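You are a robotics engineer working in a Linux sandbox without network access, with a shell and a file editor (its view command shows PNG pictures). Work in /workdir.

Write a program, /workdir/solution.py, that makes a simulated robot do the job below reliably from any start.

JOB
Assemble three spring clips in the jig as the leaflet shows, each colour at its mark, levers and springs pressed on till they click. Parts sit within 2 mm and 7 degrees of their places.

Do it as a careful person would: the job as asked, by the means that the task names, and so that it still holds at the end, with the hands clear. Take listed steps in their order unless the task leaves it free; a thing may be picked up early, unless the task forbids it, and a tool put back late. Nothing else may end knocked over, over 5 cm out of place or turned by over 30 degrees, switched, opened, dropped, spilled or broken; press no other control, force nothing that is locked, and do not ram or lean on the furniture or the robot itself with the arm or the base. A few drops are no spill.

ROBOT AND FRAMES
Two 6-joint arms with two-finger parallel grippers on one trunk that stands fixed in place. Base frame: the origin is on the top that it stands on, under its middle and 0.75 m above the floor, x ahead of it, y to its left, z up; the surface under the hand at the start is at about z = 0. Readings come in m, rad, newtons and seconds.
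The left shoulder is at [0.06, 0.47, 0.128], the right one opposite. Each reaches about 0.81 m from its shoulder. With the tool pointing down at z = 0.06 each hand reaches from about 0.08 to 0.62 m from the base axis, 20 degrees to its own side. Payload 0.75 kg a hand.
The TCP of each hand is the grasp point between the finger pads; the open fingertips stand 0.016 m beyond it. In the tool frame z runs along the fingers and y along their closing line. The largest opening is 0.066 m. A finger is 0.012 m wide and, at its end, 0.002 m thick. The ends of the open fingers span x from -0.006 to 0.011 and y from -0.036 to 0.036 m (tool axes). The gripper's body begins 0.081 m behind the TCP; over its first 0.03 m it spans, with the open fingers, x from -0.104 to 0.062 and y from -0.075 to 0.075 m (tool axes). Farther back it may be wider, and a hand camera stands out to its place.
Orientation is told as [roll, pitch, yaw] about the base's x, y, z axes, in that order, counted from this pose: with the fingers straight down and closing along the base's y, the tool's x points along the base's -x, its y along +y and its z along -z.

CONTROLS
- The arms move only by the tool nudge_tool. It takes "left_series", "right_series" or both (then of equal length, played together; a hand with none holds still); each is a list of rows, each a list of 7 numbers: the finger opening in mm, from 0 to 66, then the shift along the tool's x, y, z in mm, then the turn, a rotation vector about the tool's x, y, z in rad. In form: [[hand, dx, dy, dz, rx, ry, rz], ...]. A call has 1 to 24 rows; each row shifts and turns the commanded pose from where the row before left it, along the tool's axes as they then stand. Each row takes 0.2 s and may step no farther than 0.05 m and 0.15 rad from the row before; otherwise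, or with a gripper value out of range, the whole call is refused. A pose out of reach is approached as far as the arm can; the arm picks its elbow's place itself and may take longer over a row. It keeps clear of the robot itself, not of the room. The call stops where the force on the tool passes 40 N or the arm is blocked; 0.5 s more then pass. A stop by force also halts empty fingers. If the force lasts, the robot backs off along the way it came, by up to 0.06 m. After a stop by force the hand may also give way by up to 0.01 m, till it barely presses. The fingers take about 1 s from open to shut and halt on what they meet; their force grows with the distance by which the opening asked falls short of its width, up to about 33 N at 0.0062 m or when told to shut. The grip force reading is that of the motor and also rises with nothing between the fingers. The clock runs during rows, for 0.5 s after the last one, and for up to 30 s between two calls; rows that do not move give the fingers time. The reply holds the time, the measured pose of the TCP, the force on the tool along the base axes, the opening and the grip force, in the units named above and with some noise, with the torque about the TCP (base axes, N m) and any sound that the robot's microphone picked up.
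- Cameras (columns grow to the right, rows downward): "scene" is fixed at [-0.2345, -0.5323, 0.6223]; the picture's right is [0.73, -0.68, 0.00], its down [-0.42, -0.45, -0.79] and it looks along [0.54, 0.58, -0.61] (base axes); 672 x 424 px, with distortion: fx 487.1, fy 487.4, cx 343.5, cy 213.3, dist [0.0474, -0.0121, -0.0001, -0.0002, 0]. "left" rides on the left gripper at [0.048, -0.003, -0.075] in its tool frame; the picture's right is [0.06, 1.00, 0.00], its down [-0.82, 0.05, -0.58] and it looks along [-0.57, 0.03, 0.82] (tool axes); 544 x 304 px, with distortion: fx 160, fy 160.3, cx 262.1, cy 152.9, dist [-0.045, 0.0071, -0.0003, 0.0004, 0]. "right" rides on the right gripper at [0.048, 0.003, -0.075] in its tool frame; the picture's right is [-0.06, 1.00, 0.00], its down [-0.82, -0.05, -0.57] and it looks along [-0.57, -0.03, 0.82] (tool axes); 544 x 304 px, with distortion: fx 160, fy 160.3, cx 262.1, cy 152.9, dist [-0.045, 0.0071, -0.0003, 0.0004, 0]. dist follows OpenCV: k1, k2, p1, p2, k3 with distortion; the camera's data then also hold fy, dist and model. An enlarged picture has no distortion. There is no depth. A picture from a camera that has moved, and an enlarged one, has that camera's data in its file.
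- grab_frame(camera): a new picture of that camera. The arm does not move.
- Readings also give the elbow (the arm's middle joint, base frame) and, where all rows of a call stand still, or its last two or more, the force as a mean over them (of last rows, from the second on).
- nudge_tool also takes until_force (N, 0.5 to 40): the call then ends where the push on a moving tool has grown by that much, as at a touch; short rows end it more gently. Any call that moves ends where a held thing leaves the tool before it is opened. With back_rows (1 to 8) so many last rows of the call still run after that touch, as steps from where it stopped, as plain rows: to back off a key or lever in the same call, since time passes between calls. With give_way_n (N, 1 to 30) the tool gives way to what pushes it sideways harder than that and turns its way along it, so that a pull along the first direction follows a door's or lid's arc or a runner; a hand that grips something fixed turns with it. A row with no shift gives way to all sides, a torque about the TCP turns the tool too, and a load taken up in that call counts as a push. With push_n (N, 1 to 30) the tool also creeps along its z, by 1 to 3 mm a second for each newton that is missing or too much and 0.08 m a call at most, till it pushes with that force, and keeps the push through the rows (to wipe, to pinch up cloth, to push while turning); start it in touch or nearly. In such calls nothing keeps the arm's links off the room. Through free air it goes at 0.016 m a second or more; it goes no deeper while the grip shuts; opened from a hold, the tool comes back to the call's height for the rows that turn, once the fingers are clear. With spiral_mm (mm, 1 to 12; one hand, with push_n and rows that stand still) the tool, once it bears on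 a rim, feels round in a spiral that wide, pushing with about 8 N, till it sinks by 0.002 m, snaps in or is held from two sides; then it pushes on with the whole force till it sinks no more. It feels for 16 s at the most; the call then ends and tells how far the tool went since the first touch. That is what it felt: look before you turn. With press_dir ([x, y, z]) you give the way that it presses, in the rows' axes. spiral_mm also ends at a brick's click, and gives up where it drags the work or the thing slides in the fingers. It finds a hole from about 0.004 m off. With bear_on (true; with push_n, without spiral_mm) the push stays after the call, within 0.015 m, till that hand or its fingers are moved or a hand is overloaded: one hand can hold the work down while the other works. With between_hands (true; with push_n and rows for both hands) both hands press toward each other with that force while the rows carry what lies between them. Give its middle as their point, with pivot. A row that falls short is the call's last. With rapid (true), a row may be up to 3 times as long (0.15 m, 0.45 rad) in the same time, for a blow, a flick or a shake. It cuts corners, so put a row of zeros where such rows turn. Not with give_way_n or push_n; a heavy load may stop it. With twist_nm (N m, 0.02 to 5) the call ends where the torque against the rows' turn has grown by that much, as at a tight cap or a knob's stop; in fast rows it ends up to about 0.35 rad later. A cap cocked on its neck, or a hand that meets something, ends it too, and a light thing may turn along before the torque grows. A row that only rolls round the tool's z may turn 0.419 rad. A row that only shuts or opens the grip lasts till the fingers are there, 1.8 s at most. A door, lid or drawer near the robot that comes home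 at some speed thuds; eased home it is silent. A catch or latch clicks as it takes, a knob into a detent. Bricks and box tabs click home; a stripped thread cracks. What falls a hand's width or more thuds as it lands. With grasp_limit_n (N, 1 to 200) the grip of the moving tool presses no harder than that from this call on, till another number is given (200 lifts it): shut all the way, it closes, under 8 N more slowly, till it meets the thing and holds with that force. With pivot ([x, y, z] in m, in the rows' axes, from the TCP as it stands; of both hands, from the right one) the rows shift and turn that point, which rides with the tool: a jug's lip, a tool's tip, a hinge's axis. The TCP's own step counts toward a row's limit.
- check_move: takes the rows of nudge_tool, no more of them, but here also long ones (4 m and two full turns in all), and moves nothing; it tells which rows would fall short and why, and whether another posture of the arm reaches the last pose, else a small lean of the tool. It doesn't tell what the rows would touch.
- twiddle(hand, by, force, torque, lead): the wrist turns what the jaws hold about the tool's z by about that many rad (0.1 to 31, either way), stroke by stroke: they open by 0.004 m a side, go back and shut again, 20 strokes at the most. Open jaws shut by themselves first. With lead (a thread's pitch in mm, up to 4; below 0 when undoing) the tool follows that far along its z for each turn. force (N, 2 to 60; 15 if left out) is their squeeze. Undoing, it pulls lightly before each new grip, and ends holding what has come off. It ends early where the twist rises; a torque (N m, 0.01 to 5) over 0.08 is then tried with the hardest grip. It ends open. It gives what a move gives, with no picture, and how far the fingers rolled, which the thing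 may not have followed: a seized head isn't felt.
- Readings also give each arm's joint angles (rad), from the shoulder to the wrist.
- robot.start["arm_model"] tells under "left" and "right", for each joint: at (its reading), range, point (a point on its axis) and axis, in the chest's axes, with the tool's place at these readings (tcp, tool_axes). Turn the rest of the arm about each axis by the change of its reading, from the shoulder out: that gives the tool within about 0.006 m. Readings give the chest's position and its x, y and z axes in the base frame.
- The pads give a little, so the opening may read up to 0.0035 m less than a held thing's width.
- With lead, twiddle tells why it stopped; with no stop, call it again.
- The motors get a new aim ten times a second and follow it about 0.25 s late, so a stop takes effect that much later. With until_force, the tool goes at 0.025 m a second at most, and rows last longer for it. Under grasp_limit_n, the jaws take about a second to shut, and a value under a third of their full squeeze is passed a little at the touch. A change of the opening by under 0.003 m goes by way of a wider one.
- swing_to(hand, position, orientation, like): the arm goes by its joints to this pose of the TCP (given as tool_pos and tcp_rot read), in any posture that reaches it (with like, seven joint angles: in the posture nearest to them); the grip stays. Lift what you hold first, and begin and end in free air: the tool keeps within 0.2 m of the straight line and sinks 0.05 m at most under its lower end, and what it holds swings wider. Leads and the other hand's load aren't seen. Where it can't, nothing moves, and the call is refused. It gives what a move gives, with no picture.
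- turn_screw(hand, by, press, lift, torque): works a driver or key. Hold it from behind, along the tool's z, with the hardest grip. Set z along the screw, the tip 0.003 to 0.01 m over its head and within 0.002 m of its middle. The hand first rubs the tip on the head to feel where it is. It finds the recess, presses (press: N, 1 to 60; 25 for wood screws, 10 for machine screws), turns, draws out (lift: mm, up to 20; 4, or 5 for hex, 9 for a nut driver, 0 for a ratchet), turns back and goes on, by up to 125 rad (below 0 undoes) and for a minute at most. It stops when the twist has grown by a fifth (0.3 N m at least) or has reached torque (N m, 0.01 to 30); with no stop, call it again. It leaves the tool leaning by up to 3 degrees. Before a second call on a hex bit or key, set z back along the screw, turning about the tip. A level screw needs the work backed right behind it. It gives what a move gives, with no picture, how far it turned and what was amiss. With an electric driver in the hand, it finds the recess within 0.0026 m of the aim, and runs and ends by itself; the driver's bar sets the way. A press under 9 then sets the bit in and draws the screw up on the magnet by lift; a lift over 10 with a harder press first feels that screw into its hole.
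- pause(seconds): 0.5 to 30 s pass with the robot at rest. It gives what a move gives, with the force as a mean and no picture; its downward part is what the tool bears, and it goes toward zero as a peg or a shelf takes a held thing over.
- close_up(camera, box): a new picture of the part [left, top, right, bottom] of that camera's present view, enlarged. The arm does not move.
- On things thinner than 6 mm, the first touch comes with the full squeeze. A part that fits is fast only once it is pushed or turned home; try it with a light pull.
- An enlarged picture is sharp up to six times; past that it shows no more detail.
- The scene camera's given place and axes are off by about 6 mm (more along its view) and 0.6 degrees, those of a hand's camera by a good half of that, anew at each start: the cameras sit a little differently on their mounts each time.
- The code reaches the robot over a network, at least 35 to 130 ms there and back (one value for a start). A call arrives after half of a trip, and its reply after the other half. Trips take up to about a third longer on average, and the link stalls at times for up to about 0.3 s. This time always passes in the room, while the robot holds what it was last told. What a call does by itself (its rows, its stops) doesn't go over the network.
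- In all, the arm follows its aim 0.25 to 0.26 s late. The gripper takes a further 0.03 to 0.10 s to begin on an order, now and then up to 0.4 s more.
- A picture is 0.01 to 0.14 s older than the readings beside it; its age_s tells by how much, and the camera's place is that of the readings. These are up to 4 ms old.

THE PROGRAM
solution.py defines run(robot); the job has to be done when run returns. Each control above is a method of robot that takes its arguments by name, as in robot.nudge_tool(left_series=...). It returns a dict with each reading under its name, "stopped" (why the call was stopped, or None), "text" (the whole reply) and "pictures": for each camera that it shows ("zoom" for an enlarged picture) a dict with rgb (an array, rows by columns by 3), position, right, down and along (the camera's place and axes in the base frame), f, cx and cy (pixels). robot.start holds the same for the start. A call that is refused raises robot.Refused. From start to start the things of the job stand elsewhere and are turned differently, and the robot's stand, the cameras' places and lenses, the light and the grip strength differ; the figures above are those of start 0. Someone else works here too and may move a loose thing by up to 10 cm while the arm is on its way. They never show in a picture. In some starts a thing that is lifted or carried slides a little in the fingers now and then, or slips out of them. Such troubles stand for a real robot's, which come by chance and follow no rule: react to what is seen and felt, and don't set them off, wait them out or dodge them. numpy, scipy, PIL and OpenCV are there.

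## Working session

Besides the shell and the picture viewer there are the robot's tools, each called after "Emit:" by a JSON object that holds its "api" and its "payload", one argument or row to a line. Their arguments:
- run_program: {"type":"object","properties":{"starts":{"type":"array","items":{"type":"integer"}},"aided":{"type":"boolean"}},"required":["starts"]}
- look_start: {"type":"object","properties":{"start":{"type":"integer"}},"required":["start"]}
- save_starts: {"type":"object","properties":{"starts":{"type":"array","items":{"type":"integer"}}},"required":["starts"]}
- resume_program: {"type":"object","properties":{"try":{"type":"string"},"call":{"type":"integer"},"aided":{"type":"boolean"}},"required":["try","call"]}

Start 0 reads:
t: 0.0
left_tool_pos: [0.3529, 0.2254, 0.2175]
left_tcp_rot: [0.008, 0.009, 0.001]
left_wrist_force: [0.7, -0.6, 0.1]
left_moment: [-0.02, -0.01, -0.01]
left_finger_gap: 0.0659
left_finger_force: 0.0
left_joint angles: [0.696, 0.082, 0.0, 1.504, -0.002, 1.567, 0.695]
left_elbow: [0.1239, 0.4162, 0.4221]
right_tool_pos: [0.3362, -0.1116, 0.2161]
right_tcp_rot: [-0.012, 0.005, 0.002]
right_wrist_force: [-1.5, 0.8, 0.3]
right_moment: [-0.01, 0.03, 0.03]
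right_finger_gap: 0.0659
right_finger_force: 0.1
right_joint angles: [0.915, 0.34, 0.0, 1.148, -0.002, 1.667, 0.913]
right_elbow: [0.155, -0.346, 0.391]
chest position: [0.0, -0.0001, 0.1279]
chest axes: [[1.0, 0.0004, 0.0], [-0.0004, 1.0, 0.0], [0.0, 0.0, 1.0]]
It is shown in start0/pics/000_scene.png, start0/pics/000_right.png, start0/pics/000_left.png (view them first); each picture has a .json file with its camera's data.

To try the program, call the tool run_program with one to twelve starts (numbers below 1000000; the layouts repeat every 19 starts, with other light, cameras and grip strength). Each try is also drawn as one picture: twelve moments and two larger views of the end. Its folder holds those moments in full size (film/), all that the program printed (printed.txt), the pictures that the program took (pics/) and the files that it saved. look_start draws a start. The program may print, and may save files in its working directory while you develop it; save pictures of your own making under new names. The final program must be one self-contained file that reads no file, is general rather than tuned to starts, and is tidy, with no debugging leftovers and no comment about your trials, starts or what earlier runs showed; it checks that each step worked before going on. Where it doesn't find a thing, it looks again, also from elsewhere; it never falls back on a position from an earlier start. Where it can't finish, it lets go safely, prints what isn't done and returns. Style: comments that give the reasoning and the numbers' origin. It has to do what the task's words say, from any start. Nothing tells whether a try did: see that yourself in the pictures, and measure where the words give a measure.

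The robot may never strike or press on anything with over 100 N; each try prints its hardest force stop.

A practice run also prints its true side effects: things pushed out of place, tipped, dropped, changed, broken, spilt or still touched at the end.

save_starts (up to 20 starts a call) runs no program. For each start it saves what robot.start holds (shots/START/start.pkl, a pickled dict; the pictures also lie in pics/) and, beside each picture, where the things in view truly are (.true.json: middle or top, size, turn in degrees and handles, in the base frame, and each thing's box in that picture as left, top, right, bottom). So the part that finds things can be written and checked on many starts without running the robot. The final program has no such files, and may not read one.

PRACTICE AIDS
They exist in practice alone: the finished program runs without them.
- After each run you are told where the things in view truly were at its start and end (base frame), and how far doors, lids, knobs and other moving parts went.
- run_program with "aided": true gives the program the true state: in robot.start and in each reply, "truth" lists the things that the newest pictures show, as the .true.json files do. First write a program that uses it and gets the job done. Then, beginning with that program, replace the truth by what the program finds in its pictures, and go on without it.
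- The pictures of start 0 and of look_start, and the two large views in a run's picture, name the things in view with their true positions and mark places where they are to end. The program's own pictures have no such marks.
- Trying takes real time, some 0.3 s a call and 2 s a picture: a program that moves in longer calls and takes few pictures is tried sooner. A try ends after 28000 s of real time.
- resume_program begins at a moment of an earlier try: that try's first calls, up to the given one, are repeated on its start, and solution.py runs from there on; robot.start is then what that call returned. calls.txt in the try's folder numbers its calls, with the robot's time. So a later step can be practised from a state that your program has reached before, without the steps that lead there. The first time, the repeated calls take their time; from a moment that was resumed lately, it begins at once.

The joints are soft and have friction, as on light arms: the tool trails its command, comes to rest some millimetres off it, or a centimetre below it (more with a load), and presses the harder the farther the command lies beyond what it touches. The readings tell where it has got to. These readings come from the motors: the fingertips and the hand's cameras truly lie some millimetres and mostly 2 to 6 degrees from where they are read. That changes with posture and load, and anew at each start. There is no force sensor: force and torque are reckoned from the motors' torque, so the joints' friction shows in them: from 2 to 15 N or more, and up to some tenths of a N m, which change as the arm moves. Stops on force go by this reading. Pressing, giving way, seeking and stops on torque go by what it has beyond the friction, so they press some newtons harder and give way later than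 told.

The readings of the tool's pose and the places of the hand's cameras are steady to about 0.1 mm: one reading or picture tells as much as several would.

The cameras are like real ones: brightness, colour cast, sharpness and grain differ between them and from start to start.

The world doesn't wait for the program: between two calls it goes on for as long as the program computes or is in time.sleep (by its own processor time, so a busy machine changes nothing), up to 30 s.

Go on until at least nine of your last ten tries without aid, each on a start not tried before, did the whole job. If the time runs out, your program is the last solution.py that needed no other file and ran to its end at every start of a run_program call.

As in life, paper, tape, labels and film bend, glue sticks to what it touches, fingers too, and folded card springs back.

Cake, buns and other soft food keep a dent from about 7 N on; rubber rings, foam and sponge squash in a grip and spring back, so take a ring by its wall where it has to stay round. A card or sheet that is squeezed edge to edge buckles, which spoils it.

```bash
cd /workdir; ls -laR . | head -50; cat start0/pics/*.json; nproc; free -g; python3 -V
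```

```text
.:
total 16
drwxr-xr-x  4 agent agent 4096 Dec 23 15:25 .
drwxr-xr-x 22 root  root  4096 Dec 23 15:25 ..
drwxr-xr-x  2 agent agent 4096 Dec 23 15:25 pics
drwxr-xr-x  3 agent agent 4096 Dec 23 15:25 start0

./pics:
total 8
drwxr-xr-x 2 agent agent 4096 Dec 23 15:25 .
drwxr-xr-x 4 agent agent 4096 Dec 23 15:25 ..

./start0:
total 12
drwxr-xr-x 3 agent agent 4096 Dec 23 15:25 .
drwxr-xr-x 4 agent agent 4096 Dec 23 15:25 ..
drwxr-xr-x 2 agent agent 4096 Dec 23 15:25 pics

./start0/pics:
total 908
drwxr-xr-x 2 agent agent   4096 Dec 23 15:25 .
drwxr-xr-x 3 agent agent   4096 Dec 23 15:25 ..
-rw-r--r-- 1 agent agent    275 Jan  1  1970 000_left.json
-rw-r--r-- 1 agent agent 208329 Jan  1  1970 000_left.png
-rw-r--r-- 1 agent agent    278 Jan  1  1970 000_right.json
-rw-r--r-- 1 agent agent 257765 Jan  1  1970 000_right.png
-rw-r--r-- 1 agent agent    280 Jan  1  1970 000_scene.json
-rw-r--r-- 1 agent agent 440456 Jan  1  1970 000_scene.png
{"position": [0.3066, 0.222, 0.2922], "right": [-0.0591, 0.9982, 0.0092], "down": [0.8215, 0.0434, 0.5686], "along": [0.5672, 0.0413, -0.8226], "f": 160.0, "cx": 262.1, "cy": 152.9, "fy": 160.3, "dist": [-0.045, 0.0071, -0.0003, 0.0004, 0], "model": "radial", "age_s": 0.031}{"position": [0.2881, -0.108, 0.2913], "right": [0.0584, 0.9982, -0.0118], "down": [0.8202, -0.0413, 0.5706], "along": [0.5691, -0.0429, -0.8211], "f": 160.0, "cx": 262.1, "cy": 152.9, "fy": 160.3, "dist": [-0.045, 0.0071, -0.0003, 0.0004, 0], "model": "radial", "age_s": 0.048}{"position": [-0.2345, -0.5323, 0.6223], "right": [0.7345, -0.6786, 0.0], "down": [-0.4156, -0.4498, -0.7905], "along": [0.5365, 0.5806, -0.6124], "f": 487.1, "cx": 343.5, "cy": 213.3, "fy": 487.4, "dist": [0.0474, -0.0121, -0.0001, -0.0002, 0], "model": "radial", "age_s": 0.024}2
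               total        used        free      shared  buff/cache   available
Mem:               3           0           3           0           0           3
Swap:              0           0           0
Python 3.13.15
```

View /workdir/start0/pics/000_scene.png

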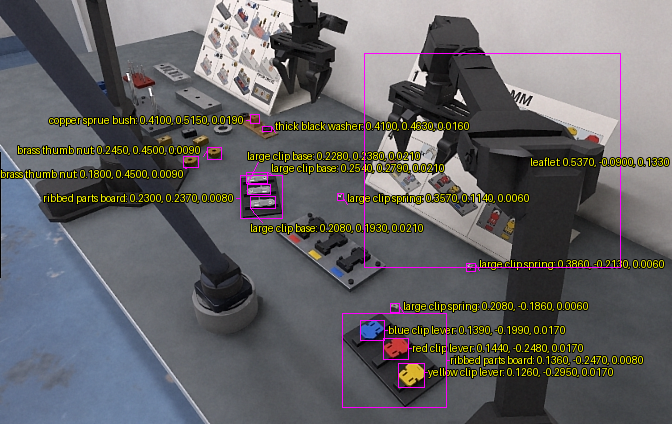

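View /workdir/start0/pics/000_right.png

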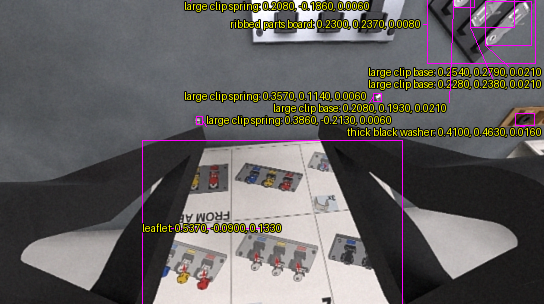

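View /workdir/start0/pics/000_left.png

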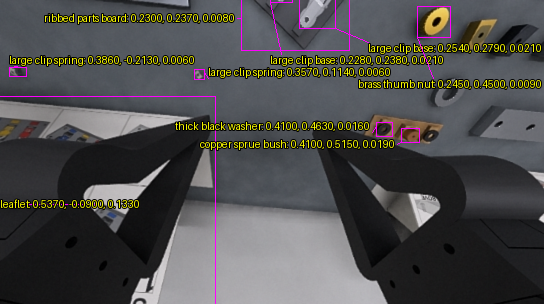

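Emit:
{"api": "save_starts", "payload": {
  "starts": [0,1,2,3,4,5,6,7,8,9,10,11,12,13,14,15,16,17,18]
}}

```text
shots/0: start.pkl, pics/000_scene.true.json, pics/000_right.true.json, pics/000_left.true.json
shots/1: start.pkl, pics/000_scene.true.json, pics/000_right.true.json, pics/000_left.true.json
shots/2: start.pkl, pics/000_scene.true.json, pics/000_right.true.json, pics/000_left.true.json
shots/3: start.pkl, pics/000_scene.true.json, pics/000_right.true.json, pics/000_left.true.json
shots/4: start.pkl, pics/000_scene.true.json, pics/000_right.true.json, pics/000_left.true.json
shots/5: start.pkl, pics/000_scene.true.json, pics/000_right.true.json, pics/000_left.true.json
shots/6: start.pkl, pics/000_scene.true.json, pics/000_right.true.json, pics/000_left.true.json
shots/7: start.pkl, pics/000_scene.true.json, pics/000_right.true.json, pics/000_left.true.json
shots/8: start.pkl, pics/000_scene.true.json, pics/000_right.true.json, pics/000_left.true.json
shots/9: start.pkl, pics/000_scene.true.json, pics/000_right.true.json, pics/000_left.true.json
shots/10: start.pkl, pics/000_scene.true.json, pics/000_right.true.json, pics/000_left.true.json
shots/11: start.pkl, pics/000_scene.true.json, pics/000_right.true.json, pics/000_left.true.json
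shots/12: start.pkl, pics/000_scene.true.json, pics/000_right.true.json, pics/000_left.true.json
shots/13: start.pkl, pics/000_scene.true.json, pics/000_right.true.json, pics/000_left.true.json
shots/14: start.pkl, pics/000_scene.true.json, pics/000_right.true.json, pics/000_left.true.json
shots/15: start.pkl, pics/000_scene.true.json, pics/000_right.true.json, pics/000_left.true.json
shots/16: start.pkl, pics/000_scene.true.json, pics/000_right.true.json, pics/000_left.true.json
shots/17: start.pkl, pics/000_scene.true.json, pics/000_right.true.json, pics/000_left.true.json
shots/18: start.pkl, pics/000_scene.true.json, pics/000_right.true.json, pics/000_left.true.json
```

Emit:
{"api": "look_start", "payload": {
  "start": 1
}}

```text
t: 0.0
left_tool_pos: [0.3318, 0.1245, 0.2174]
left_tcp_rot: [0.009, 0.007, -0.002]
left_wrist_force: [-0.4, -1.0, -0.5]
left_moment: [0.03, 0.01, 0.02]
left_finger_gap: 0.0659
left_finger_force: 0.1
left_joint angles: [0.904, 0.288, 0.0, 1.222, 0.0, 1.644, 0.902]
left_elbow: [0.1481, 0.3579, 0.399]
right_tool_pos: [0.3375, -0.106, 0.2168]
right_tcp_rot: [-0.009, 0.01, 0.002]
right_wrist_force: [-0.7, 0.0, 0.5]
right_moment: [-0.05, 0.03, 0.0]
right_finger_gap: 0.0659
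right_finger_force: 0.0
right_joint angles: [0.918, 0.361, 0.0, 1.114, 0.003, 1.681, 0.916]
right_elbow: [0.1579, -0.3409, 0.3881]
chest position: [-0.0001, -0.0, 0.1279]
chest axes: [[1.0, 0.0, 0.0], [0.0, 1.0, 0.0], [0.0, 0.0, 1.0]]
pictures: runs/002_start1/pics/000_scene.png, runs/002_start1/pics/000_right.png, runs/002_start1/pics/000_left.png
```

```bash
cd /workdir; ls shots/0 shots/0/pics; cat shots/0/pics/000_scene.true.json; echo; python3 -c "
import pickle
d=pickle.load(open('shots/0/start.pkl','rb'))
for k,v in d.items():
    if k=='pictures':
        for c,p in v.items(): print(c,{a:(b if a!='rgb' else b.shape) for a,b in p.items()})
    else: print(k,':',v)
"; pip list 2>/dev/null
```

```text
shots/0:
pics
start.pkl

shots/0/pics:
000_left.json
000_left.png
000_left.true.json
000_right.json
000_right.png
000_right.true.json
000_scene.json
000_scene.png
000_scene.true.json
{"time_s": 0.0, "things": [{"name": "large clip base", "centre": [0.254, 0.279, 0.021], "size": [0.05, 0.022, 0.011], "yaw": -29.0, "tilt": 0, "foot_top_z": [0.015, 0.026], "box": [246, 172, 267, 183]}, {"name": "large clip base", "centre": [0.228, 0.238, 0.021], "size": [0.05, 0.022, 0.011], "yaw": 146.0, "tilt": 0, "foot_top_z": [0.015, 0.026], "box": [247, 184, 270, 194]}, {"name": "large clip base", "centre": [0.208, 0.193, 0.021], "size": [0.05, 0.022, 0.011], "yaw": -33.0, "tilt": 0, "foot_top_z": [0.015, 0.026], "box": [250, 196, 275, 208]}, {"name": "red clip lever", "centre": [0.144, -0.248, 0.017], "size": [0.036, 0.029, 0.004], "yaw": -9.0, "tilt": 0, "foot_top_z": [0.015, 0.019], "box": [383, 338, 408, 359]}, {"name": "large clip spring", "centre": [0.357, 0.114, 0.006], "size": [0.008, 0.013, 0.011], "yaw": -57.0, "tilt": 0, "foot_top_z": [0.0, 0.011], "box": [337, 193, 343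, 200]}, {"name": "yellow clip lever", "centre": [0.126, -0.295, 0.017], "size": [0.036, 0.029, 0.004], "yaw": -3.0, "tilt": 0, "foot_top_z": [0.015, 0.019], "box": [398, 363, 424, 387]}, {"name": "large clip spring", "centre": [0.386, -0.213, 0.006], "size": [0.008, 0.013, 0.011], "yaw": -97.0, "tilt": 0, "foot_top_z": [0.0, 0.011], "box": [466, 263, 475, 271]}, {"name": "blue clip lever", "centre": [0.139, -0.199, 0.017], "size": [0.036, 0.029, 0.004], "yaw": 176.0, "tilt": 0, "foot_top_z": [0.015, 0.019], "box": [360, 320, 384, 340]}, {"name": "large clip spring", "centre": [0.208, -0.186, 0.006], "size": [0.008, 0.013, 0.011], "yaw": -153.0, "tilt": 0, "foot_top_z": [0.0, 0.011], "box": [390, 303, 399, 312]}, {"name": "leaflet", "centre": [0.537, -0.09, 0.133], "size": [0.42, 0.193, 0.265], "yaw": -89.0, "tilt": 0, "foot_top_z": [0.0, 0.265], "box": [364, 53, 620, 267]}, {"name": "ribbed parts board", "centre": [0.23, 0.237, 0.008], "size": [0.148, 0.082, 0.015], "yaw": -121.0, "tilt": 0, "foot_top_z": [0.0, 0.015], "box": [240, 175, 282, 218]}, {"name": "thick black washer", "centre": [0.41, 0.463, 0.016], "size": [0.026, 0.026, 0.005], "yaw": -90.0, "tilt": 0, "foot_top_z": [0.013, 0.018], "box": [262, 126, 271, 131]}, {"name": "ribbed parts board", "centre": [0.136, -0.247, 0.008], "size": [0.148, 0.082, 0.015], "yaw": -96.0, "tilt": 0, "foot_top_z": [0.0, 0.015], "box": [342, 313, 446, 407]}, {"name": "brass thumb nut", "centre": [0.245, 0.45, 0.009], "size": [0.03, 0.03, 0.017], "yaw": 90.0, "tilt": 0, "foot_top_z": [0.0, 0.017], "box": [207, 147, 221, 159]}, {"name": "brass thumb nut", "centre": [0.18, 0.45, 0.009], "size": [0.03, 0.03, 0.017], "yaw": 90.0, "tilt": 0, "foot_top_z": [0.0, 0.017], "box": [183, 156, 198, 167]}, {"name": "copper sprue bush", "centre":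 [0.41, 0.515, 0.019], "size": [0.024, 0.024, 0.024], "yaw": -90.0, "tilt": 0, "foot_top_z": [0.007, 0.032], "box": [250, 114, 259, 123]}]}
stopped : None
text : t: 0.0
left_tool_pos: [0.3529, 0.2254, 0.2175]
left_tcp_rot: [0.008, 0.009, 0.001]
left_wrist_force: [0.7, -0.6, 0.1]
left_moment: [-0.02, -0.01, -0.01]
left_finger_gap: 0.0659
left_finger_force: 0.0
left_joint angles: [0.696, 0.082, 0.0, 1.504, -0.002, 1.567, 0.695]
left_elbow: [0.1239, 0.4162, 0.4221]
right_tool_pos: [0.3362, -0.1116, 0.2161]
right_tcp_rot: [-0.012, 0.005, 0.002]
right_wrist_force: [-1.5, 0.8, 0.3]
right_moment: [-0.01, 0.03, 0.03]
right_finger_gap: 0.0659
right_finger_force: 0.1
right_joint angles: [0.915, 0.34, 0.0, 1.148, -0.002, 1.667, 0.913]
right_elbow: [0.155, -0.346, 0.391]
chest position: [0.0, -0.0001, 0.1279]
chest axes: [[1.0, 0.0004, 0.0], [-0.0004, 1.0, 0.0], [0.0, 0.0, 1.0]]
t : 0.0
left_tool_pos : [0.3529, 0.2254, 0.2175]
left_tcp_rot : [0.008, 0.009, 0.001]
left_wrist_force : [0.7, -0.6, 0.1]
left_moment : [-0.02, -0.01, -0.01]
left_finger_gap : 0.0659
left_finger_force : 0.0
left_joint angles : [0.696, 0.082, 0.0, 1.504, -0.002, 1.567, 0.695]
left_elbow : [0.1239, 0.4162, 0.4221]
right_tool_pos : [0.3362, -0.1116, 0.2161]
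right_tcp_rot : [-0.012, 0.005, 0.002]
right_wrist_force : [-1.5, 0.8, 0.3]
right_moment : [-0.01, 0.03, 0.03]
right_finger_gap : 0.0659
right_finger_force : 0.1
right_joint angles : [0.915, 0.34, 0.0, 1.148, -0.002, 1.667, 0.913]
right_elbow : [0.155, -0.346, 0.391]
chest position : [0.0, -0.0001, 0.1279]
chest axes : [[1.0, 0.0004, 0.0], [-0.0004, 1.0, 0.0], [0.0, 0.0, 1.0]]
scene {'position': array([-0.2345, -0.5323,  0.6223]), 'right': array([ 0.7345, -0.6786,  0.    ]), 'down': array([-0.4156, -0.4498, -0.7905]), 'along': array([ 0.5365,  0.5806, -0.6124]), 'f': 487.1, 'cx': 343.5, 'cy': 213.3, 'fy': 487.4, 'dist': array([ 0.0474, -0.0121, -0.0001, -0.0002,  0.    ]), 'model': 'radial', 'age_s': 0.024, 'rgb': (424, 672, 3)}
right {'position': array([ 0.2881, -0.108 ,  0.2913]), 'right': array([ 0.0584,  0.9982, -0.0118]), 'down': array([ 0.8202, -0.0413,  0.5706]), 'along': array([ 0.5691, -0.0429, -0.8211]), 'f': 160.0, 'cx': 262.1, 'cy': 152.9, 'fy': 160.3, 'dist': array([-0.045 ,  0.0071, -0.0003,  0.0004,  0.    ]), 'model': 'radial', 'age_s': 0.048, 'rgb': (304, 544, 3)}
left {'position': array([0.3066, 0.222 , 0.2922]), 'right': array([-0.0591,  0.9982,  0.0092]), 'down': array([0.8215, 0.0434, 0.5686]), 'along': array([ 0.5672,  0.0413, -0.8226]), 'f': 160.0, 'cx': 262.1, 'cy': 152.9, 'fy': 160.3, 'dist': array([-0.045 ,  0.0071, -0.0003,  0.0004,  0.    ]), 'model': 'radial', 'age_s': 0.031, 'rgb': (304, 544, 3)}
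arm_model : {'left': {'at': [0.69639, 0.08255, 0.0, 1.5043, -0.00087, 1.56731, 0.69482], 'range': [[-3.05433, 3.05433], [-1.81514, 1.22173], [0.0, 0.0], [0.03491, 3.10669], [-3.05433, 3.05433], [-1.8326, 2.19911], [-3.05433, 3.05433]], 'point': [[0.06, 0.47, -0.048], [0.06, 0.47, 0.0], [0.06, 0.47, 0.0], [0.1245, 0.4161, 0.2941], [0.2779, 0.2878, 0.2909], [0.3546, 0.2237, 0.2893], [0.3537, 0.2246, 0.1845]], 'axis': [[0.0, 0.0, -1.0], [0.6414, 0.7672, 0.0], [0.0, 0.0, 0.0], [0.6414, 0.7672, 0.0], [-0.7671, 0.6414, 0.0161], [0.6414, 0.7672, 0.0009], [0.0091, -0.0088, 0.9999]], 'slides': [False, False, False, False, False, False, False], 'tcp': [0.3529, 0.2254, 0.0895], 'tool_axes': [[-1.0, 0.0007, 0.0083], [0.0008, 1.0, 0.0088], [-0.0083, 0.0088, -0.9999]]}, 'right': {'at': [0.91525, 0.33982, 0.0, 1.1479, -0.00209, 1.66731, 0.91281], 'range': [[-3.05433, 3.05433], [-1.81514, 1.22173], [0.0, 0.0], [0.03491, 3.10669], [-3.05433, 3.05433], [-1.8326, 2.19911], [-3.05433, 3.05433]], 'point': [[0.06, -0.47, -0.048], [0.06, -0.47, 0.0], [0.06, -0.47, 0.0], [0.1552, -0.3462, 0.263], [0.2767, -0.1882, 0.2796], [0.3374, -0.1092, 0.2879], [0.3368, -0.1105, 0.1832]], 'axis': [[0.0, 0.0, 1.0], [-0.7927, 0.6096, 0.0], [0.0, 0.0, 0.0], [-0.7927, 0.6096, 0.0], [0.6075, 0.79, 0.0829], [-0.7926, 0.6098, -0.0021], [-0.0066, -0.012, -0.9999]], 'slides': [False, False, False, False, False, False, False], 'tcp': [0.3362, -0.1116, 0.0882], 'tool_axes': [[-1.0, -0.0014, 0.0058], [-0.0015, 0.9999, -0.012], [-0.0058, -0.012, -0.9999]]}}
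```

View /workdir/runs/002_start1/pics/000_scene.png

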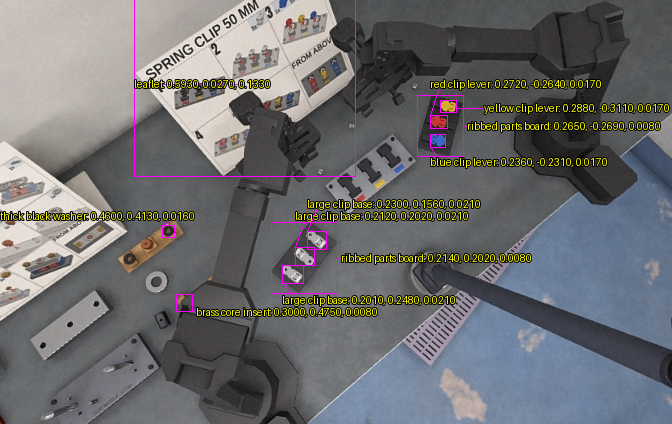

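```bash
cd /workdir; mkdir -p v; cat > mont.py <<'E'
import sys,cv2,numpy as np
def mont(ims,cols,out,scale=1.0):
    ims=[cv2.imread(i) if isinstance(i,str) else i for i in ims]
    ims=[cv2.resize(i,None,fx=scale,fy=scale,interpolation=cv2.INTER_CUBIC if scale>1 else cv2.INTER_AREA) for i in ims]
    h=max(i.shape[0] for i in ims); w=max(i.shape[1] for i in ims)
    rows=(len(ims)+cols-1)//cols
    M=np.zeros((rows*h,cols*w,3),np.uint8)
    for k,i in enumerate(ims):
        if i.ndim==2: i=cv2.cvtColor(i,cv2.COLOR_GRAY2BGR)
        M[k//cols*h:k//cols*h+i.shape[0],k%cols*w:k%cols*w+i.shape[1]]=i
    cv2.imwrite(out,M)
if __name__=='__main__':
    mont(sys.argv[4:],int(sys.argv[1]),sys.argv[3],float(sys.argv[2]))
E
python3 mont.py 3 1 v/a.png shots/{0,1,2,3,4,5,6,7,8}/pics/000_scene.png
python3 mont.py 3 1 v/b.png shots/{9,10,11,12,13,14,15,16,17,18}/pics/000_scene.png
python3 - <<'E'
import json,pickle
for s in range(19):
    seen={}
    for c in ['scene','left','right']:
        for t in json.load(open(f'shots/{s}/pics/000_{c}.true.json'))['things']:
            seen[(t['name'],tuple(t['centre']))]=t
    d=pickle.load(open(f'shots/{s}/start.pkl','rb'))
    print(s,d['pictures']['scene']['position'],d['pictures']['scene']['f'],d['pictures']['left']['f'],d['pictures']['right']['f'],d['left_tool_pos'],d['right_tool_pos'])
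    for k,t in sorted(seen.items()):
        if any(w in k[0] for w in ['clip','board','leaflet','jig']): print('    ',k[0],t['centre'],t['size'],t['yaw'],t['tilt'])
E
python3 -c "import cv2,scipy,numpy;print(cv2.__version__,scipy.__version__,numpy.__version__)"; python3 -c "help('modules')" 2>/dev/null | head -80; which gcc g++ cc
```

```text
0 [-0.2345 -0.5323  0.6223] 487.1 160.0 160.0 [0.3529, 0.2254, 0.2175] [0.3362, -0.1116, 0.2161]
     blue clip lever [0.139, -0.199, 0.017] [0.036, 0.029, 0.004] 176.0 0
     large clip base [0.208, 0.193, 0.021] [0.05, 0.022, 0.011] -33.0 0
     large clip base [0.228, 0.238, 0.021] [0.05, 0.022, 0.011] 146.0 0
     large clip base [0.254, 0.279, 0.021] [0.05, 0.022, 0.011] -29.0 0
     large clip spring [0.208, -0.186, 0.006] [0.008, 0.013, 0.011] -153.0 0
     large clip spring [0.357, 0.114, 0.006] [0.008, 0.013, 0.011] -57.0 0
     large clip spring [0.386, -0.213, 0.006] [0.008, 0.013, 0.011] -97.0 0
     leaflet [0.537, -0.09, 0.133] [0.42, 0.193, 0.265] -89.0 0
     red clip lever [0.144, -0.248, 0.017] [0.036, 0.029, 0.004] -9.0 0
     ribbed parts board [0.136, -0.247, 0.008] [0.148, 0.082, 0.015] -96.0 0
     ribbed parts board [0.23, 0.237, 0.008] [0.148, 0.082, 0.015] -121.0 0
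     yellow clip lever [0.126, -0.295, 0.017] [0.036, 0.029, 0.004] -3.0 0
1 [0.0699 0.2018 0.9766] 408.7 160.0 160.0 [0.3318, 0.1245, 0.2174] [0.3375, -0.106, 0.2168]
     blue clip lever [0.236, -0.231, 0.017] [0.036, 0.029, 0.004] -143.0 0
     large clip base [0.201, 0.248, 0.021] [0.05, 0.022, 0.011] 16.0 0
     large clip base [0.212, 0.202, 0.021] [0.05, 0.022, 0.011] -169.0 0
     large clip base [0.23, 0.156, 0.021] [0.05, 0.022, 0.011] 12.0 0
     large clip spring [0.355, 0.044, 0.006] [0.008, 0.013, 0.011] 27.0 0
     large clip spring [0.385, -0.288, 0.006] [0.008, 0.013, 0.011] 24.0 0
     large clip spring [0.401, -0.092, 0.006] [0.008, 0.013, 0.011] -46.0 0
     leaflet [0.593, 0.027, 0.133] [0.42, 0.193, 0.265] -90.0 0
     red clip lever [0.272, -0.264, 0.017] [0.036, 0.029, 0.004] 32.0 0
     ribbed parts board [0.214, 0.202, 0.008] [0.148, 0.082, 0.015] -76.0 0
     ribbed parts board [0.265, -0.269, 0.008] [0.148, 0.082, 0.015] -55.0 0
     yellow clip lever [0.288, -0.311, 0.017] [0.036, 0.029, 0.004] 38.0 0
2 [0.0464 0.049  1.0094] 440.5 160.0 160.0 [0.3118, 0.1686, 0.2874] [0.3422, -0.0899, 0.216]
     blue clip lever [0.33, -0.257, 0.017] [0.036, 0.029, 0.004] -163.0 0
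     large clip base [0.187, 0.147, 0.021] [0.05, 0.022, 0.011] -34.0 0
     large clip base [0.209, 0.191, 0.021] [0.05, 0.022, 0.011] 145.0 0
     large clip base [0.235, 0.231, 0.021] [0.05, 0.022, 0.011] -30.0 0
     large clip spring [0.403, 0.189, 0.006] [0.008, 0.013, 0.011] -98.0 0
     large clip spring [0.437, -0.091, 0.006] [0.008, 0.013, 0.011] -18.0 0
     leaflet [0.58, -0.036, 0.133] [0.42, 0.193, 0.265] -90.0 0
     red clip lever [0.352, -0.301, 0.017] [0.036, 0.029, 0.004] 12.0 0
     ribbed parts board [0.21, 0.19, 0.008] [0.148, 0.082, 0.015] -122.0 0
     ribbed parts board [0.344, -0.303, 0.008] [0.148, 0.082, 0.015] -75.0 0
     yellow clip lever [0.352, -0.351, 0.017] [0.036, 0.029, 0.004] 18.0 0
3 [0.0758 0.2031 0.9767] 454.0 160.0 160.0 [0.4259, 0.3974, 0.244] [0.2889, -0.0306, 0.261]
     blue clip lever [0.194, -0.187, 0.017] [0.036, 0.029, 0.004] -164.0 0
     large clip base [0.314, 0.222, 0.021] [0.05, 0.022, 0.011] -10.0 0
     large clip base [0.315, 0.271, 0.021] [0.05, 0.022, 0.011] 169.0 0
     large clip base [0.323, 0.318, 0.021] [0.05, 0.022, 0.011] -6.0 0
     large clip spring [0.356, -0.024, 0.006] [0.008, 0.013, 0.011] -167.0 0
     large clip spring [0.409, -0.093, 0.006] [0.008, 0.013, 0.011] -81.0 0
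     large clip spring [0.435, 0.25, 0.006] [0.008, 0.013, 0.011] 122.0 0
     red clip lever [0.216, -0.231, 0.017] [0.036, 0.029, 0.004] 11.0 0
     ribbed parts board [0.317, 0.27, 0.008] [0.148, 0.082, 0.015] -98.0 0
     yellow clip lever [0.215, -0.281, 0.017] [0.036, 0.029, 0.004] 17.0 0
4 [ 0.0752 -0.0408  1.0102] 520.7 160.0 160.0 [0.3309, 0.1273, 0.2176] [0.325, -0.1423, 0.2671]
     blue clip lever [0.283, -0.26, 0.017] [0.036, 0.029, 0.004] 175.0 0
     large clip base [0.182, 0.133, 0.021] [0.05, 0.022, 0.011] -37.0 0
     large clip base [0.205, 0.176, 0.021] [0.05, 0.022, 0.011] 142.0 0
     large clip base [0.233, 0.215, 0.021] [0.05, 0.022, 0.011] -33.0 0
     large clip spring [0.327, -0.193, 0.006] [0.008, 0.013, 0.011] 177.0 0
     large clip spring [0.389, -0.262, 0.006] [0.008, 0.013, 0.011] -2.0 0
     large clip spring [0.389, 0.036, 0.006] [0.008, 0.013, 0.011] -113.0 0
     leaflet [0.588, -0.133, 0.133] [0.42, 0.193, 0.265] -97.0 0
     red clip lever [0.287, -0.309, 0.017] [0.036, 0.029, 0.004] -10.0 0
     ribbed parts board [0.207, 0.174, 0.008] [0.148, 0.082, 0.015] -125.0 0
     ribbed parts board [0.279, -0.308, 0.008] [0.148, 0.082, 0.015] -97.0 0
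     yellow clip lever [0.268, -0.355, 0.017] [0.036, 0.029, 0.004] -4.0 0
5 [-0.3728  0.4834  0.3996] 564.4 160.0 160.0 [0.2936, 0.1983, 0.2673] [0.3424, -0.0903, 0.2485]
     blue clip lever [0.16, -0.148, 0.017] [0.036, 0.029, 0.004] 162.0 0
     large clip base [0.28, 0.181, 0.021] [0.05, 0.022, 0.011] -31.0 0
     large clip base [0.298, 0.227, 0.021] [0.05, 0.022, 0.011] 148.0 0
     large clip base [0.321, 0.269, 0.021] [0.05, 0.022, 0.011] -27.0 0
     large clip spring [0.3, -0.177, 0.006] [0.008, 0.013, 0.011] -85.0 0
     large clip spring [0.347, -0.149, 0.006] [0.008, 0.013, 0.011] -64.0 0
     large clip spring [0.348, 0.043, 0.006] [0.008, 0.013, 0.011] -169.0 0
     leaflet [0.544, -0.014, 0.133] [0.42, 0.193, 0.265] -80.0 0
     red clip lever [0.154, -0.196, 0.017] [0.036, 0.029, 0.004] -23.0 0
     ribbed parts board [0.146, -0.194, 0.008] [0.148, 0.082, 0.015] -110.0 0
     ribbed parts board [0.3, 0.225, 0.008] [0.148, 0.082, 0.015] -119.0 0
     yellow clip lever [0.125, -0.237, 0.017] [0.036, 0.029, 0.004] -17.0 0
6 [-0.2416 -0.4948  0.6161] 542.4 160.0 160.0 [0.3201, 0.1506, 0.217] [0.331, -0.1261, 0.2578]
     blue clip lever [0.256, -0.23, 0.017] [0.036, 0.029, 0.004] 152.0 0
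     large clip base [0.333, 0.224, 0.021] [0.05, 0.022, 0.011] 6.0 0
     large clip base [0.336, 0.176, 0.021] [0.05, 0.022, 0.011] -179.0 0
     large clip base [0.346, 0.128, 0.021] [0.05, 0.022, 0.011] 2.0 0
     large clip spring [0.353, -0.047, 0.006] [0.008, 0.013, 0.011] 6.0 0
     large clip spring [0.356, -0.095, 0.006] [0.008, 0.013, 0.011] -36.0 0
     large clip spring [0.49, -0.243, 0.006] [0.008, 0.013, 0.011] 24.0 0
     leaflet [0.539, 0.02, 0.133] [0.42, 0.193, 0.265] -93.0 0
     red clip lever [0.241, -0.276, 0.017] [0.036, 0.029, 0.004] -33.0 0
     ribbed parts board [0.234, -0.272, 0.008] [0.148, 0.082, 0.015] -120.0 0
     ribbed parts board [0.338, 0.176, 0.008] [0.148, 0.082, 0.015] -86.0 0
     yellow clip lever [0.206, -0.311, 0.017] [0.036, 0.029, 0.004] -27.0 0
7 [-0.0148  0.0949  0.9889] 404.2 160.0 160.0 [0.2978, 0.1932, 0.28] [0.3416, -0.0914, 0.2161]
     blue clip lever [0.35, -0.182, 0.017] [0.036, 0.029, 0.004] -180.0 0
     large clip base [0.143, 0.187, 0.021] [0.05, 0.022, 0.011] -25.0 0
     large clip base [0.157, 0.234, 0.021] [0.05, 0.022, 0.011] 154.0 0
     large clip base [0.176, 0.277, 0.021] [0.05, 0.022, 0.011] -21.0 0
     large clip spring [0.364, -0.116, 0.006] [0.008, 0.013, 0.011] 1.0 0
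     large clip spring [0.389, 0.018, 0.006] [0.008, 0.013, 0.011] -65.0 0
     large clip spring [0.446, -0.054, 0.006] [0.008, 0.013, 0.011] -65.0 0
     leaflet [0.581, -0.051, 0.133] [0.42, 0.193, 0.265] -86.0 0
     red clip lever [0.359, -0.231, 0.017] [0.036, 0.029, 0.004] -5.0 0
     ribbed parts board [0.159, 0.232, 0.008] [0.148, 0.082, 0.015] -113.0 0
     ribbed parts board [0.351, -0.23, 0.008] [0.148, 0.082, 0.015] -92.0 0
     yellow clip lever [0.344, -0.278, 0.017] [0.036, 0.029, 0.004] 1.0 0
8 [-0.441  -0.4567  0.6215] 564.4 160.0 160.0 [0.3369, 0.1104, 0.2422] [0.3353, -0.1129, 0.2175]
     blue clip lever [0.29, -0.256, 0.017] [0.036, 0.029, 0.004] -150.0 0
     large clip base [0.191, 0.154, 0.021] [0.05, 0.022, 0.011] -11.0 0
     large clip base [0.193, 0.202, 0.021] [0.05, 0.022, 0.011] 168.0 0
     large clip base [0.201, 0.25, 0.021] [0.05, 0.022, 0.011] -7.0 0
     large clip spring [0.316, 0.167, 0.006] [0.008, 0.013, 0.011] 175.0 0
     large clip spring [0.434, -0.205, 0.006] [0.008, 0.013, 0.011] 104.0 0
     large clip spring [0.445, -0.338, 0.006] [0.008, 0.013, 0.011] 55.0 0
     leaflet [0.509, 0.047, 0.133] [0.42, 0.193, 0.265] -101.0 0
     red clip lever [0.321, -0.294, 0.017] [0.036, 0.029, 0.004] 25.0 0
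     ribbed parts board [0.196, 0.202, 0.008] [0.148, 0.082, 0.015] -99.0 0
     ribbed parts board [0.314, -0.297, 0.008] [0.148, 0.082, 0.015] -62.0 0
     yellow clip lever [0.332, -0.342, 0.017] [0.036, 0.029, 0.004] 31.0 0
9 [-0.2378  0.5692  0.4084] 564.4 160.0 160.0 [0.3398, 0.0999, 0.2396] [0.3697, -0.195, 0.2171]
     blue clip lever [0.187, -0.243, 0.017] [0.036, 0.029, 0.004] -149.0 0
     large clip base [0.272, 0.224, 0.021] [0.05, 0.022, 0.011] 13.0 0
     large clip base [0.281, 0.177, 0.021] [0.05, 0.022, 0.011] -172.0 0
     large clip base [0.296, 0.13, 0.021] [0.05, 0.022, 0.011] 9.0 0
     large clip spring [0.329, -0.234, 0.006] [0.008, 0.013, 0.011] -31.0 0
     large clip spring [0.378, -0.247, 0.006] [0.008, 0.013, 0.011] 6.0 0
     large clip spring [0.407, 0.136, 0.006] [0.008, 0.013, 0.011] -75.0 0
     leaflet [0.543, 0.075, 0.133] [0.42, 0.193, 0.265] -88.0 0
     red clip lever [0.219, -0.28, 0.017] [0.036, 0.029, 0.004] 26.0 0
     ribbed parts board [0.212, -0.284, 0.008] [0.148, 0.082, 0.015] -61.0 0
     ribbed parts board [0.283, 0.177, 0.008] [0.148, 0.082, 0.015] -79.0 0
     yellow clip lever [0.231, -0.329, 0.017] [0.036, 0.029, 0.004] 32.0 0
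10 [0.0539 0.0686 0.9464] 450.5 160.0 160.0 [0.3204, 0.1512, 0.2172] [0.3236, -0.1436, 0.2544]
     blue clip lever [0.175, -0.251, 0.017] [0.036, 0.029, 0.004] 171.0 0
     large clip base [0.265, 0.139, 0.021] [0.05, 0.022, 0.011] -35.0 0
     large clip base [0.287, 0.183, 0.021] [0.05, 0.022, 0.011] 144.0 0
     large clip base [0.314, 0.222, 0.021] [0.05, 0.022, 0.011] -31.0 0
     large clip spring [0.213, -0.167, 0.006] [0.008, 0.013, 0.011] 38.0 0
     large clip spring [0.387, -0.204, 0.006] [0.008, 0.013, 0.011] 149.0 0
     large clip spring [0.401, 0.066, 0.006] [0.008, 0.013, 0.011] 130.0 0
     leaflet [0.596, 0.008, 0.133] [0.42, 0.193, 0.265] -81.0 0
     red clip lever [0.176, -0.3, 0.017] [0.036, 0.029, 0.004] -14.0 0
     ribbed parts board [0.168, -0.298, 0.008] [0.148, 0.082, 0.015] -101.0 0
     ribbed parts board [0.289, 0.181, 0.008] [0.148, 0.082, 0.015] -123.0 0
     yellow clip lever [0.154, -0.344, 0.017] [0.036, 0.029, 0.004] -8.0 0
11 [-0.2827  0.3799  0.6518] 564.4 160.0 160.0 [0.3161, 0.1608, 0.2557] [0.3482, -0.0651, 0.2156]
     blue clip lever [0.182, -0.279, 0.017] [0.036, 0.029, 0.004] -147.0 0
     large clip base [0.151, 0.13, 0.021] [0.05, 0.022, 0.011] -27.0 0
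     large clip base [0.167, 0.177, 0.021] [0.05, 0.022, 0.011] 152.0 0
     large clip base [0.188, 0.22, 0.021] [0.05, 0.022, 0.011] -23.0 0
     large clip spring [0.17, -0.195, 0.006] [0.008, 0.013, 0.011] -151.0 0
     large clip spring [0.264, 0.14, 0.006] [0.008, 0.013, 0.011] 74.0 0
     large clip spring [0.327, -0.061, 0.006] [0.008, 0.013, 0.011] 136.0 0
     leaflet [0.521, 0.004, 0.133] [0.42, 0.193, 0.265] -73.0 0
     red clip lever [0.216, -0.315, 0.017] [0.036, 0.029, 0.004] 28.0 0
     ribbed parts board [0.169, 0.175, 0.008] [0.148, 0.082, 0.015] -115.0 0
     ribbed parts board [0.209, -0.319, 0.008] [0.148, 0.082, 0.015] -59.0 0
     yellow clip lever [0.23, -0.362, 0.017] [0.036, 0.029, 0.004] 34.0 0
12 [-0.1286 -0.3607  1.2613] 564.4 160.0 160.0 [0.3277, 0.1343, 0.2163] [0.3321, -0.1219, 0.2172]
     blue clip lever [0.182, -0.256, 0.017] [0.036, 0.029, 0.004] 149.0 0
     large clip base [0.184, 0.136, 0.021] [0.05, 0.022, 0.011] -27.0 0
     large clip base [0.199, 0.182, 0.021] [0.05, 0.022, 0.011] 152.0 0
     large clip base [0.22, 0.225, 0.021] [0.05, 0.022, 0.011] -23.0 0
     large clip spring [0.364, 0.164, 0.006] [0.008, 0.013, 0.011] -94.0 0
     large clip spring [0.374, -0.287, 0.006] [0.008, 0.013, 0.011] -117.0 0
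     large clip spring [0.409, -0.224, 0.006] [0.008, 0.013, 0.011] 54.0 0
     leaflet [0.561, -0.081, 0.133] [0.42, 0.193, 0.265] -91.0 0
     red clip lever [0.164, -0.302, 0.017] [0.036, 0.029, 0.004] -36.0 0
     ribbed parts board [0.158, -0.297, 0.008] [0.148, 0.082, 0.015] -123.0 0
     ribbed parts board [0.201, 0.181, 0.008] [0.148, 0.082, 0.015] -115.0 0
     yellow clip lever [0.128, -0.335, 0.017] [0.036, 0.029, 0.004] -30.0 0
13 [ 0.0809 -0.0074  0.9549] 517.2 160.0 160.0 [0.2852, 0.2116, 0.3191] [0.3342, -0.1166, 0.2169]
     blue clip lever [0.279, -0.159, 0.017] [0.036, 0.029, 0.004] -152.0 0
     large clip base [0.347, 0.202, 0.021] [0.05, 0.022, 0.011] -17.0 0
     large clip base [0.354, 0.251, 0.021] [0.05, 0.022, 0.011] 162.0 0
     large clip base [0.368, 0.296, 0.021] [0.05, 0.022, 0.011] -13.0 0
     large clip spring [0.373, 0.007, 0.006] [0.008, 0.013, 0.011] -98.0 0
     large clip spring [0.394, -0.245, 0.006] [0.008, 0.013, 0.011] 178.0 0
     large clip spring [0.435, 0.003, 0.006] [0.008, 0.013, 0.011] 33.0 0
     leaflet [0.602, 0.062, 0.133] [0.42, 0.193, 0.265] -87.0 0
     red clip lever [0.309, -0.198, 0.017] [0.036, 0.029, 0.004] 23.0 0
     ribbed parts board [0.302, -0.202, 0.008] [0.148, 0.082, 0.015] -64.0 0
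     ribbed parts board [0.357, 0.25, 0.008] [0.148, 0.082, 0.015] -105.0 0
     yellow clip lever [0.318, -0.247, 0.017] [0.036, 0.029, 0.004] 29.0 0
14 [0.0329 0.1088 0.9983] 400.5 160.0 160.0 [0.3102, 0.1717, 0.2913] [0.2723, -0.1003, 0.2168]
     blue clip lever [0.142, -0.092, 0.017] [0.036, 0.029, 0.004] -171.0 0
     large clip base [0.218, 0.261, 0.021] [0.05, 0.022, 0.011] 16.0 0
     large clip base [0.229, 0.214, 0.021] [0.05, 0.022, 0.011] -169.0 0
     large clip base [0.247, 0.169, 0.021] [0.05, 0.022, 0.011] 12.0 0
     large clip spring [0.344, -0.127, 0.006] [0.008, 0.013, 0.011] 141.0 0
     leaflet [0.592, -0.076, 0.133] [0.42, 0.193, 0.265] -83.0 0
     red clip lever [0.158, -0.138, 0.017] [0.036, 0.029, 0.004] 4.0 0
     ribbed parts board [0.15, -0.139, 0.008] [0.148, 0.082, 0.015] -83.0 0
     ribbed parts board [0.232, 0.214, 0.008] [0.148, 0.082, 0.015] -76.0 0
     yellow clip lever [0.151, -0.187, 0.017] [0.036, 0.029, 0.004] 10.0 0
15 [-0.1641 -0.1085  1.3307] 564.4 160.0 160.0 [0.3288, 0.1326, 0.2506] [0.3248, -0.142, 0.2577]
     blue clip lever [0.301, -0.264, 0.017] [0.036, 0.029, 0.004] -149.0 0
     large clip base [0.135, 0.18, 0.021] [0.05, 0.022, 0.011] 24.0 0
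     large clip base [0.152, 0.136, 0.021] [0.05, 0.022, 0.011] -161.0 0
     large clip base [0.176, 0.093, 0.021] [0.05, 0.022, 0.011] 20.0 0
     large clip spring [0.305, -0.193, 0.006] [0.008, 0.013, 0.011] -143.0 0
     large clip spring [0.37, -0.046, 0.006] [0.008, 0.013, 0.011] -17.0 0
     large clip spring [0.407, -0.102, 0.006] [0.008, 0.013, 0.011] -142.0 0
     leaflet [0.575, -0.083, 0.133] [0.42, 0.193, 0.265] -90.0 0
     red clip lever [0.333, -0.301, 0.017] [0.036, 0.029, 0.004] 26.0 0
     ribbed parts board [0.154, 0.136, 0.008] [0.148, 0.082, 0.015] -68.0 0
     ribbed parts board [0.326, -0.305, 0.008] [0.148, 0.082, 0.015] -61.0 0
     yellow clip lever [0.345, -0.349, 0.017] [0.036, 0.029, 0.004] 32.0 0
16 [0.078  0.0153 1.0378] 447.1 160.0 160.0 [0.3437, 0.0856, 0.2167] [0.3235, -0.1446, 0.2704]
     blue clip lever [0.175, -0.259, 0.017] [0.036, 0.029, 0.004] -176.0 0
     large clip base [0.198, 0.26, 0.021] [0.05, 0.022, 0.011] 7.0 0
     large clip base [0.201, 0.212, 0.021] [0.05, 0.022, 0.011] -178.0 0
     large clip base [0.212, 0.165, 0.021] [0.05, 0.022, 0.011] 3.0 0
     large clip spring [0.279, -0.273, 0.006] [0.008, 0.013, 0.011] -157.0 0
     large clip spring [0.292, -0.188, 0.006] [0.008, 0.013, 0.011] 30.0 0
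     large clip spring [0.361, -0.016, 0.006] [0.008, 0.013, 0.011] -21.0 0
     leaflet [0.572, -0.139, 0.133] [0.42, 0.193, 0.265] -93.0 0
     red clip lever [0.187, -0.306, 0.017] [0.036, 0.029, 0.004] -1.0 0
     ribbed parts board [0.179, -0.306, 0.008] [0.148, 0.082, 0.015] -88.0 0
     ribbed parts board [0.204, 0.212, 0.008] [0.148, 0.082, 0.015] -85.0 0
     yellow clip lever [0.176, -0.354, 0.017] [0.036, 0.029, 0.004] 5.0 0
17 [-0.0608  0.05    0.933 ] 564.4 160.0 160.0 [0.3202, 0.1521, 0.2839] [0.3391, -0.1006, 0.2167]
     blue clip lever [0.213, -0.262, 0.017] [0.036, 0.029, 0.004] -140.0 0
     large clip base [0.27, 0.164, 0.021] [0.05, 0.022, 0.011] -23.0 0
     large clip base [0.282, 0.211, 0.021] [0.05, 0.022, 0.011] 156.0 0
     large clip base [0.3, 0.256, 0.021] [0.05, 0.022, 0.011] -19.0 0
     large clip spring [0.29, -0.184, 0.006] [0.008, 0.013, 0.011] 81.0 0
     large clip spring [0.365, -0.224, 0.006] [0.008, 0.013, 0.011] -92.0 0
     large clip spring [0.377, 0.186, 0.006] [0.008, 0.013, 0.011] 147.0 0
     leaflet [0.54, -0.15, 0.133] [0.42, 0.193, 0.265] -90.0 0
     red clip lever [0.25, -0.294, 0.017] [0.036, 0.029, 0.004] 35.0 0
     ribbed parts board [0.244, -0.299, 0.008] [0.148, 0.082, 0.015] -52.0 0
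     ribbed parts board [0.284, 0.21, 0.008] [0.148, 0.082, 0.015] -111.0 0
     yellow clip lever [0.27, -0.34, 0.017] [0.036, 0.029, 0.004] 41.0 0
18 [-0.1272  0.0432  1.3576] 564.4 160.0 160.0 [0.353, 0.224, 0.2177] [0.2895, -0.0147, 0.2157]
     blue clip lever [0.187, -0.222, 0.017] [0.036, 0.029, 0.004] 171.0 0
     large clip base [0.321, 0.198, 0.021] [0.05, 0.022, 0.011] 10.0 0
     large clip base [0.327, 0.15, 0.021] [0.05, 0.022, 0.011] -175.0 0
     large clip base [0.339, 0.103, 0.021] [0.05, 0.022, 0.011] 6.0 0
     large clip spring [0.185, 0.315, 0.006] [0.008, 0.013, 0.011] 73.0 0
     large clip spring [0.367, -0.099, 0.006] [0.008, 0.013, 0.011] -98.0 0
     large clip spring [0.386, -0.049, 0.006] [0.008, 0.013, 0.011] 135.0 0
     leaflet [0.53, -0.071, 0.133] [0.42, 0.193, 0.265] -93.0 0
     red clip lever [0.187, -0.271, 0.017] [0.036, 0.029, 0.004] -14.0 0
     ribbed parts board [0.179, -0.27, 0.008] [0.148, 0.082, 0.015] -101.0 0
     ribbed parts board [0.329, 0.15, 0.008] [0.148, 0.082, 0.015] -82.0 0
     yellow clip lever [0.165, -0.316, 0.017] [0.036, 0.029, 0.004] -8.0 0
4.12.0 1.16.1 2.3.5

Please wait a moment while I gather a list of all available modules...

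OpenGL              _statistics         fileinput           resource
PIL                 _string             fnmatch             rlcompleter
__future__          _strptime           fractions           robot_link
__hello__           _struct             fsspec              runpy
__phello__          _suggestions        ftplib              sched
_abc                _symtable           functools           scipy
_aix_support        _sysconfig          gc                  secrets
_android_support    _sysconfigdata__linux_x86_64-linux-gnu genericpath         select
_apple_support      _testbuffer         getopt              selectors
_ast                _testcapi           getpass             shelve
_asyncio            _testclinic         gettext             shlex
_bisect             _testclinic_limited glfw                shutil
_blake2             _testexternalinspection glob                signal
_bz2                _testimportmultiple graphlib            site
_codecs             _testinternalcapi   grp                 smtplib
_codecs_cn          _testlimitedcapi    gzip                socket
_codecs_hk          _testmultiphase     hashlib             socketserver
_codecs_iso2022     _testsinglephase    heapq               sqlite3
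_codecs_jp          _thread             hmac                sre_compile
_codecs_kr          _threading_local    html                sre_constants
_codecs_tw          _tokenize           http                sre_parse
_collections        _tracemalloc        idlelib             ssl
_collections_abc    _typing             imaplib             stat
_colorize           _uuid               importlib           statistics
_compat_pickle      _warnings           importlib_resources string
_compression        _weakref            inspect             stringprep
_contextvars        _weakrefset         io                  struct
_csv                _xxtestfuzz         ipaddress           subprocess
_ctypes             _zoneinfo           itertools           symtable
_ctypes_test        abc                 json                sys
_curses             absl                keyword             sysconfig
_curses_panel       antigravity         linecache           syslog
_datetime           argparse            locale              tabnanny
_dbm                array               logging             tarfile
_decimal            ast                 lzma                tempfile
_elementtree        asyncio             mailbox             termios
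_functools          atexit              marshal             test
_gdbm               base64              math                textwrap
_hashlib            bdb                 mimetypes           this
_heapq              binascii            mmap                threading
_imp                bisect              modulefinder        time
_interpchannels     builtins            mont                timeit
_interpqueues       bz2                 mujoco              tkinter
_interpreters       cProfile            multiprocessing     token
_io                 calendar            netrc               tokenize
_ios_support        cmath               ntpath              tomllib
_json               cmd                 nturl2path          trace
_locale             code                numbers             traceback
_lsprof             codecs              numpy               tracemalloc
_lzma               codeop              opcode              tty
_markupbase         collections         operator            turtle
_md5                colorsys            optparse            turtledemo
_multibytecodec     compileall          os                  types
_multiprocessing    concurrent          pathlib             typing
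_opcode             configparser        pdb                 typing_extensions
_opcode_metadata    contextlib          pickle              unicodedata
_operator           contextvars         pickletools         unittest
_osx_support        copy                pkgutil             urllib
_pickle             copyreg             platform            uuid
_posixshmem         csv                 plistlib            venv
_posixsubprocess    ctypes              poplib              warnings
_py_abc             curses              posix               wave
_pydatetime         cv2                 posixpath           weakref
_pydecimal          dataclasses         pprint              webbrowser
_pyio               datetime            profile             wsgiref
_pylong             dbm                 pstats              xml
_pyrepl             decimal             pty                 xmlrpc
_queue              difflib             pwd                 xxlimited
_random             dis                 py_compile          xxlimited_35
_sha1               doctest             pyclbr              xxsubtype
_sha2               email               pydoc               zipapp
_sha3               encodings           pydoc_data          zipfile
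_signal             ensurepip           pyexpat             zipimport
_sitebuiltins       enum                queue               zipp
_socket             errno               quopri              zlib
_sqlite3            etils               random              zoneinfo
_sre                faulthandler        re                  which: no gcc in (/usr/local/sbin:/usr/local/bin:/usr/sbin:/usr/bin:/sbin:/bin)
which: no g++ in (/usr/local/sbin:/usr/local/bin:/usr/sbin:/usr/bin:/sbin:/bin)
which: no cc in (/usr/local/sbin:/usr/local/bin:/usr/sbin:/usr/bin:/sbin:/bin)
```

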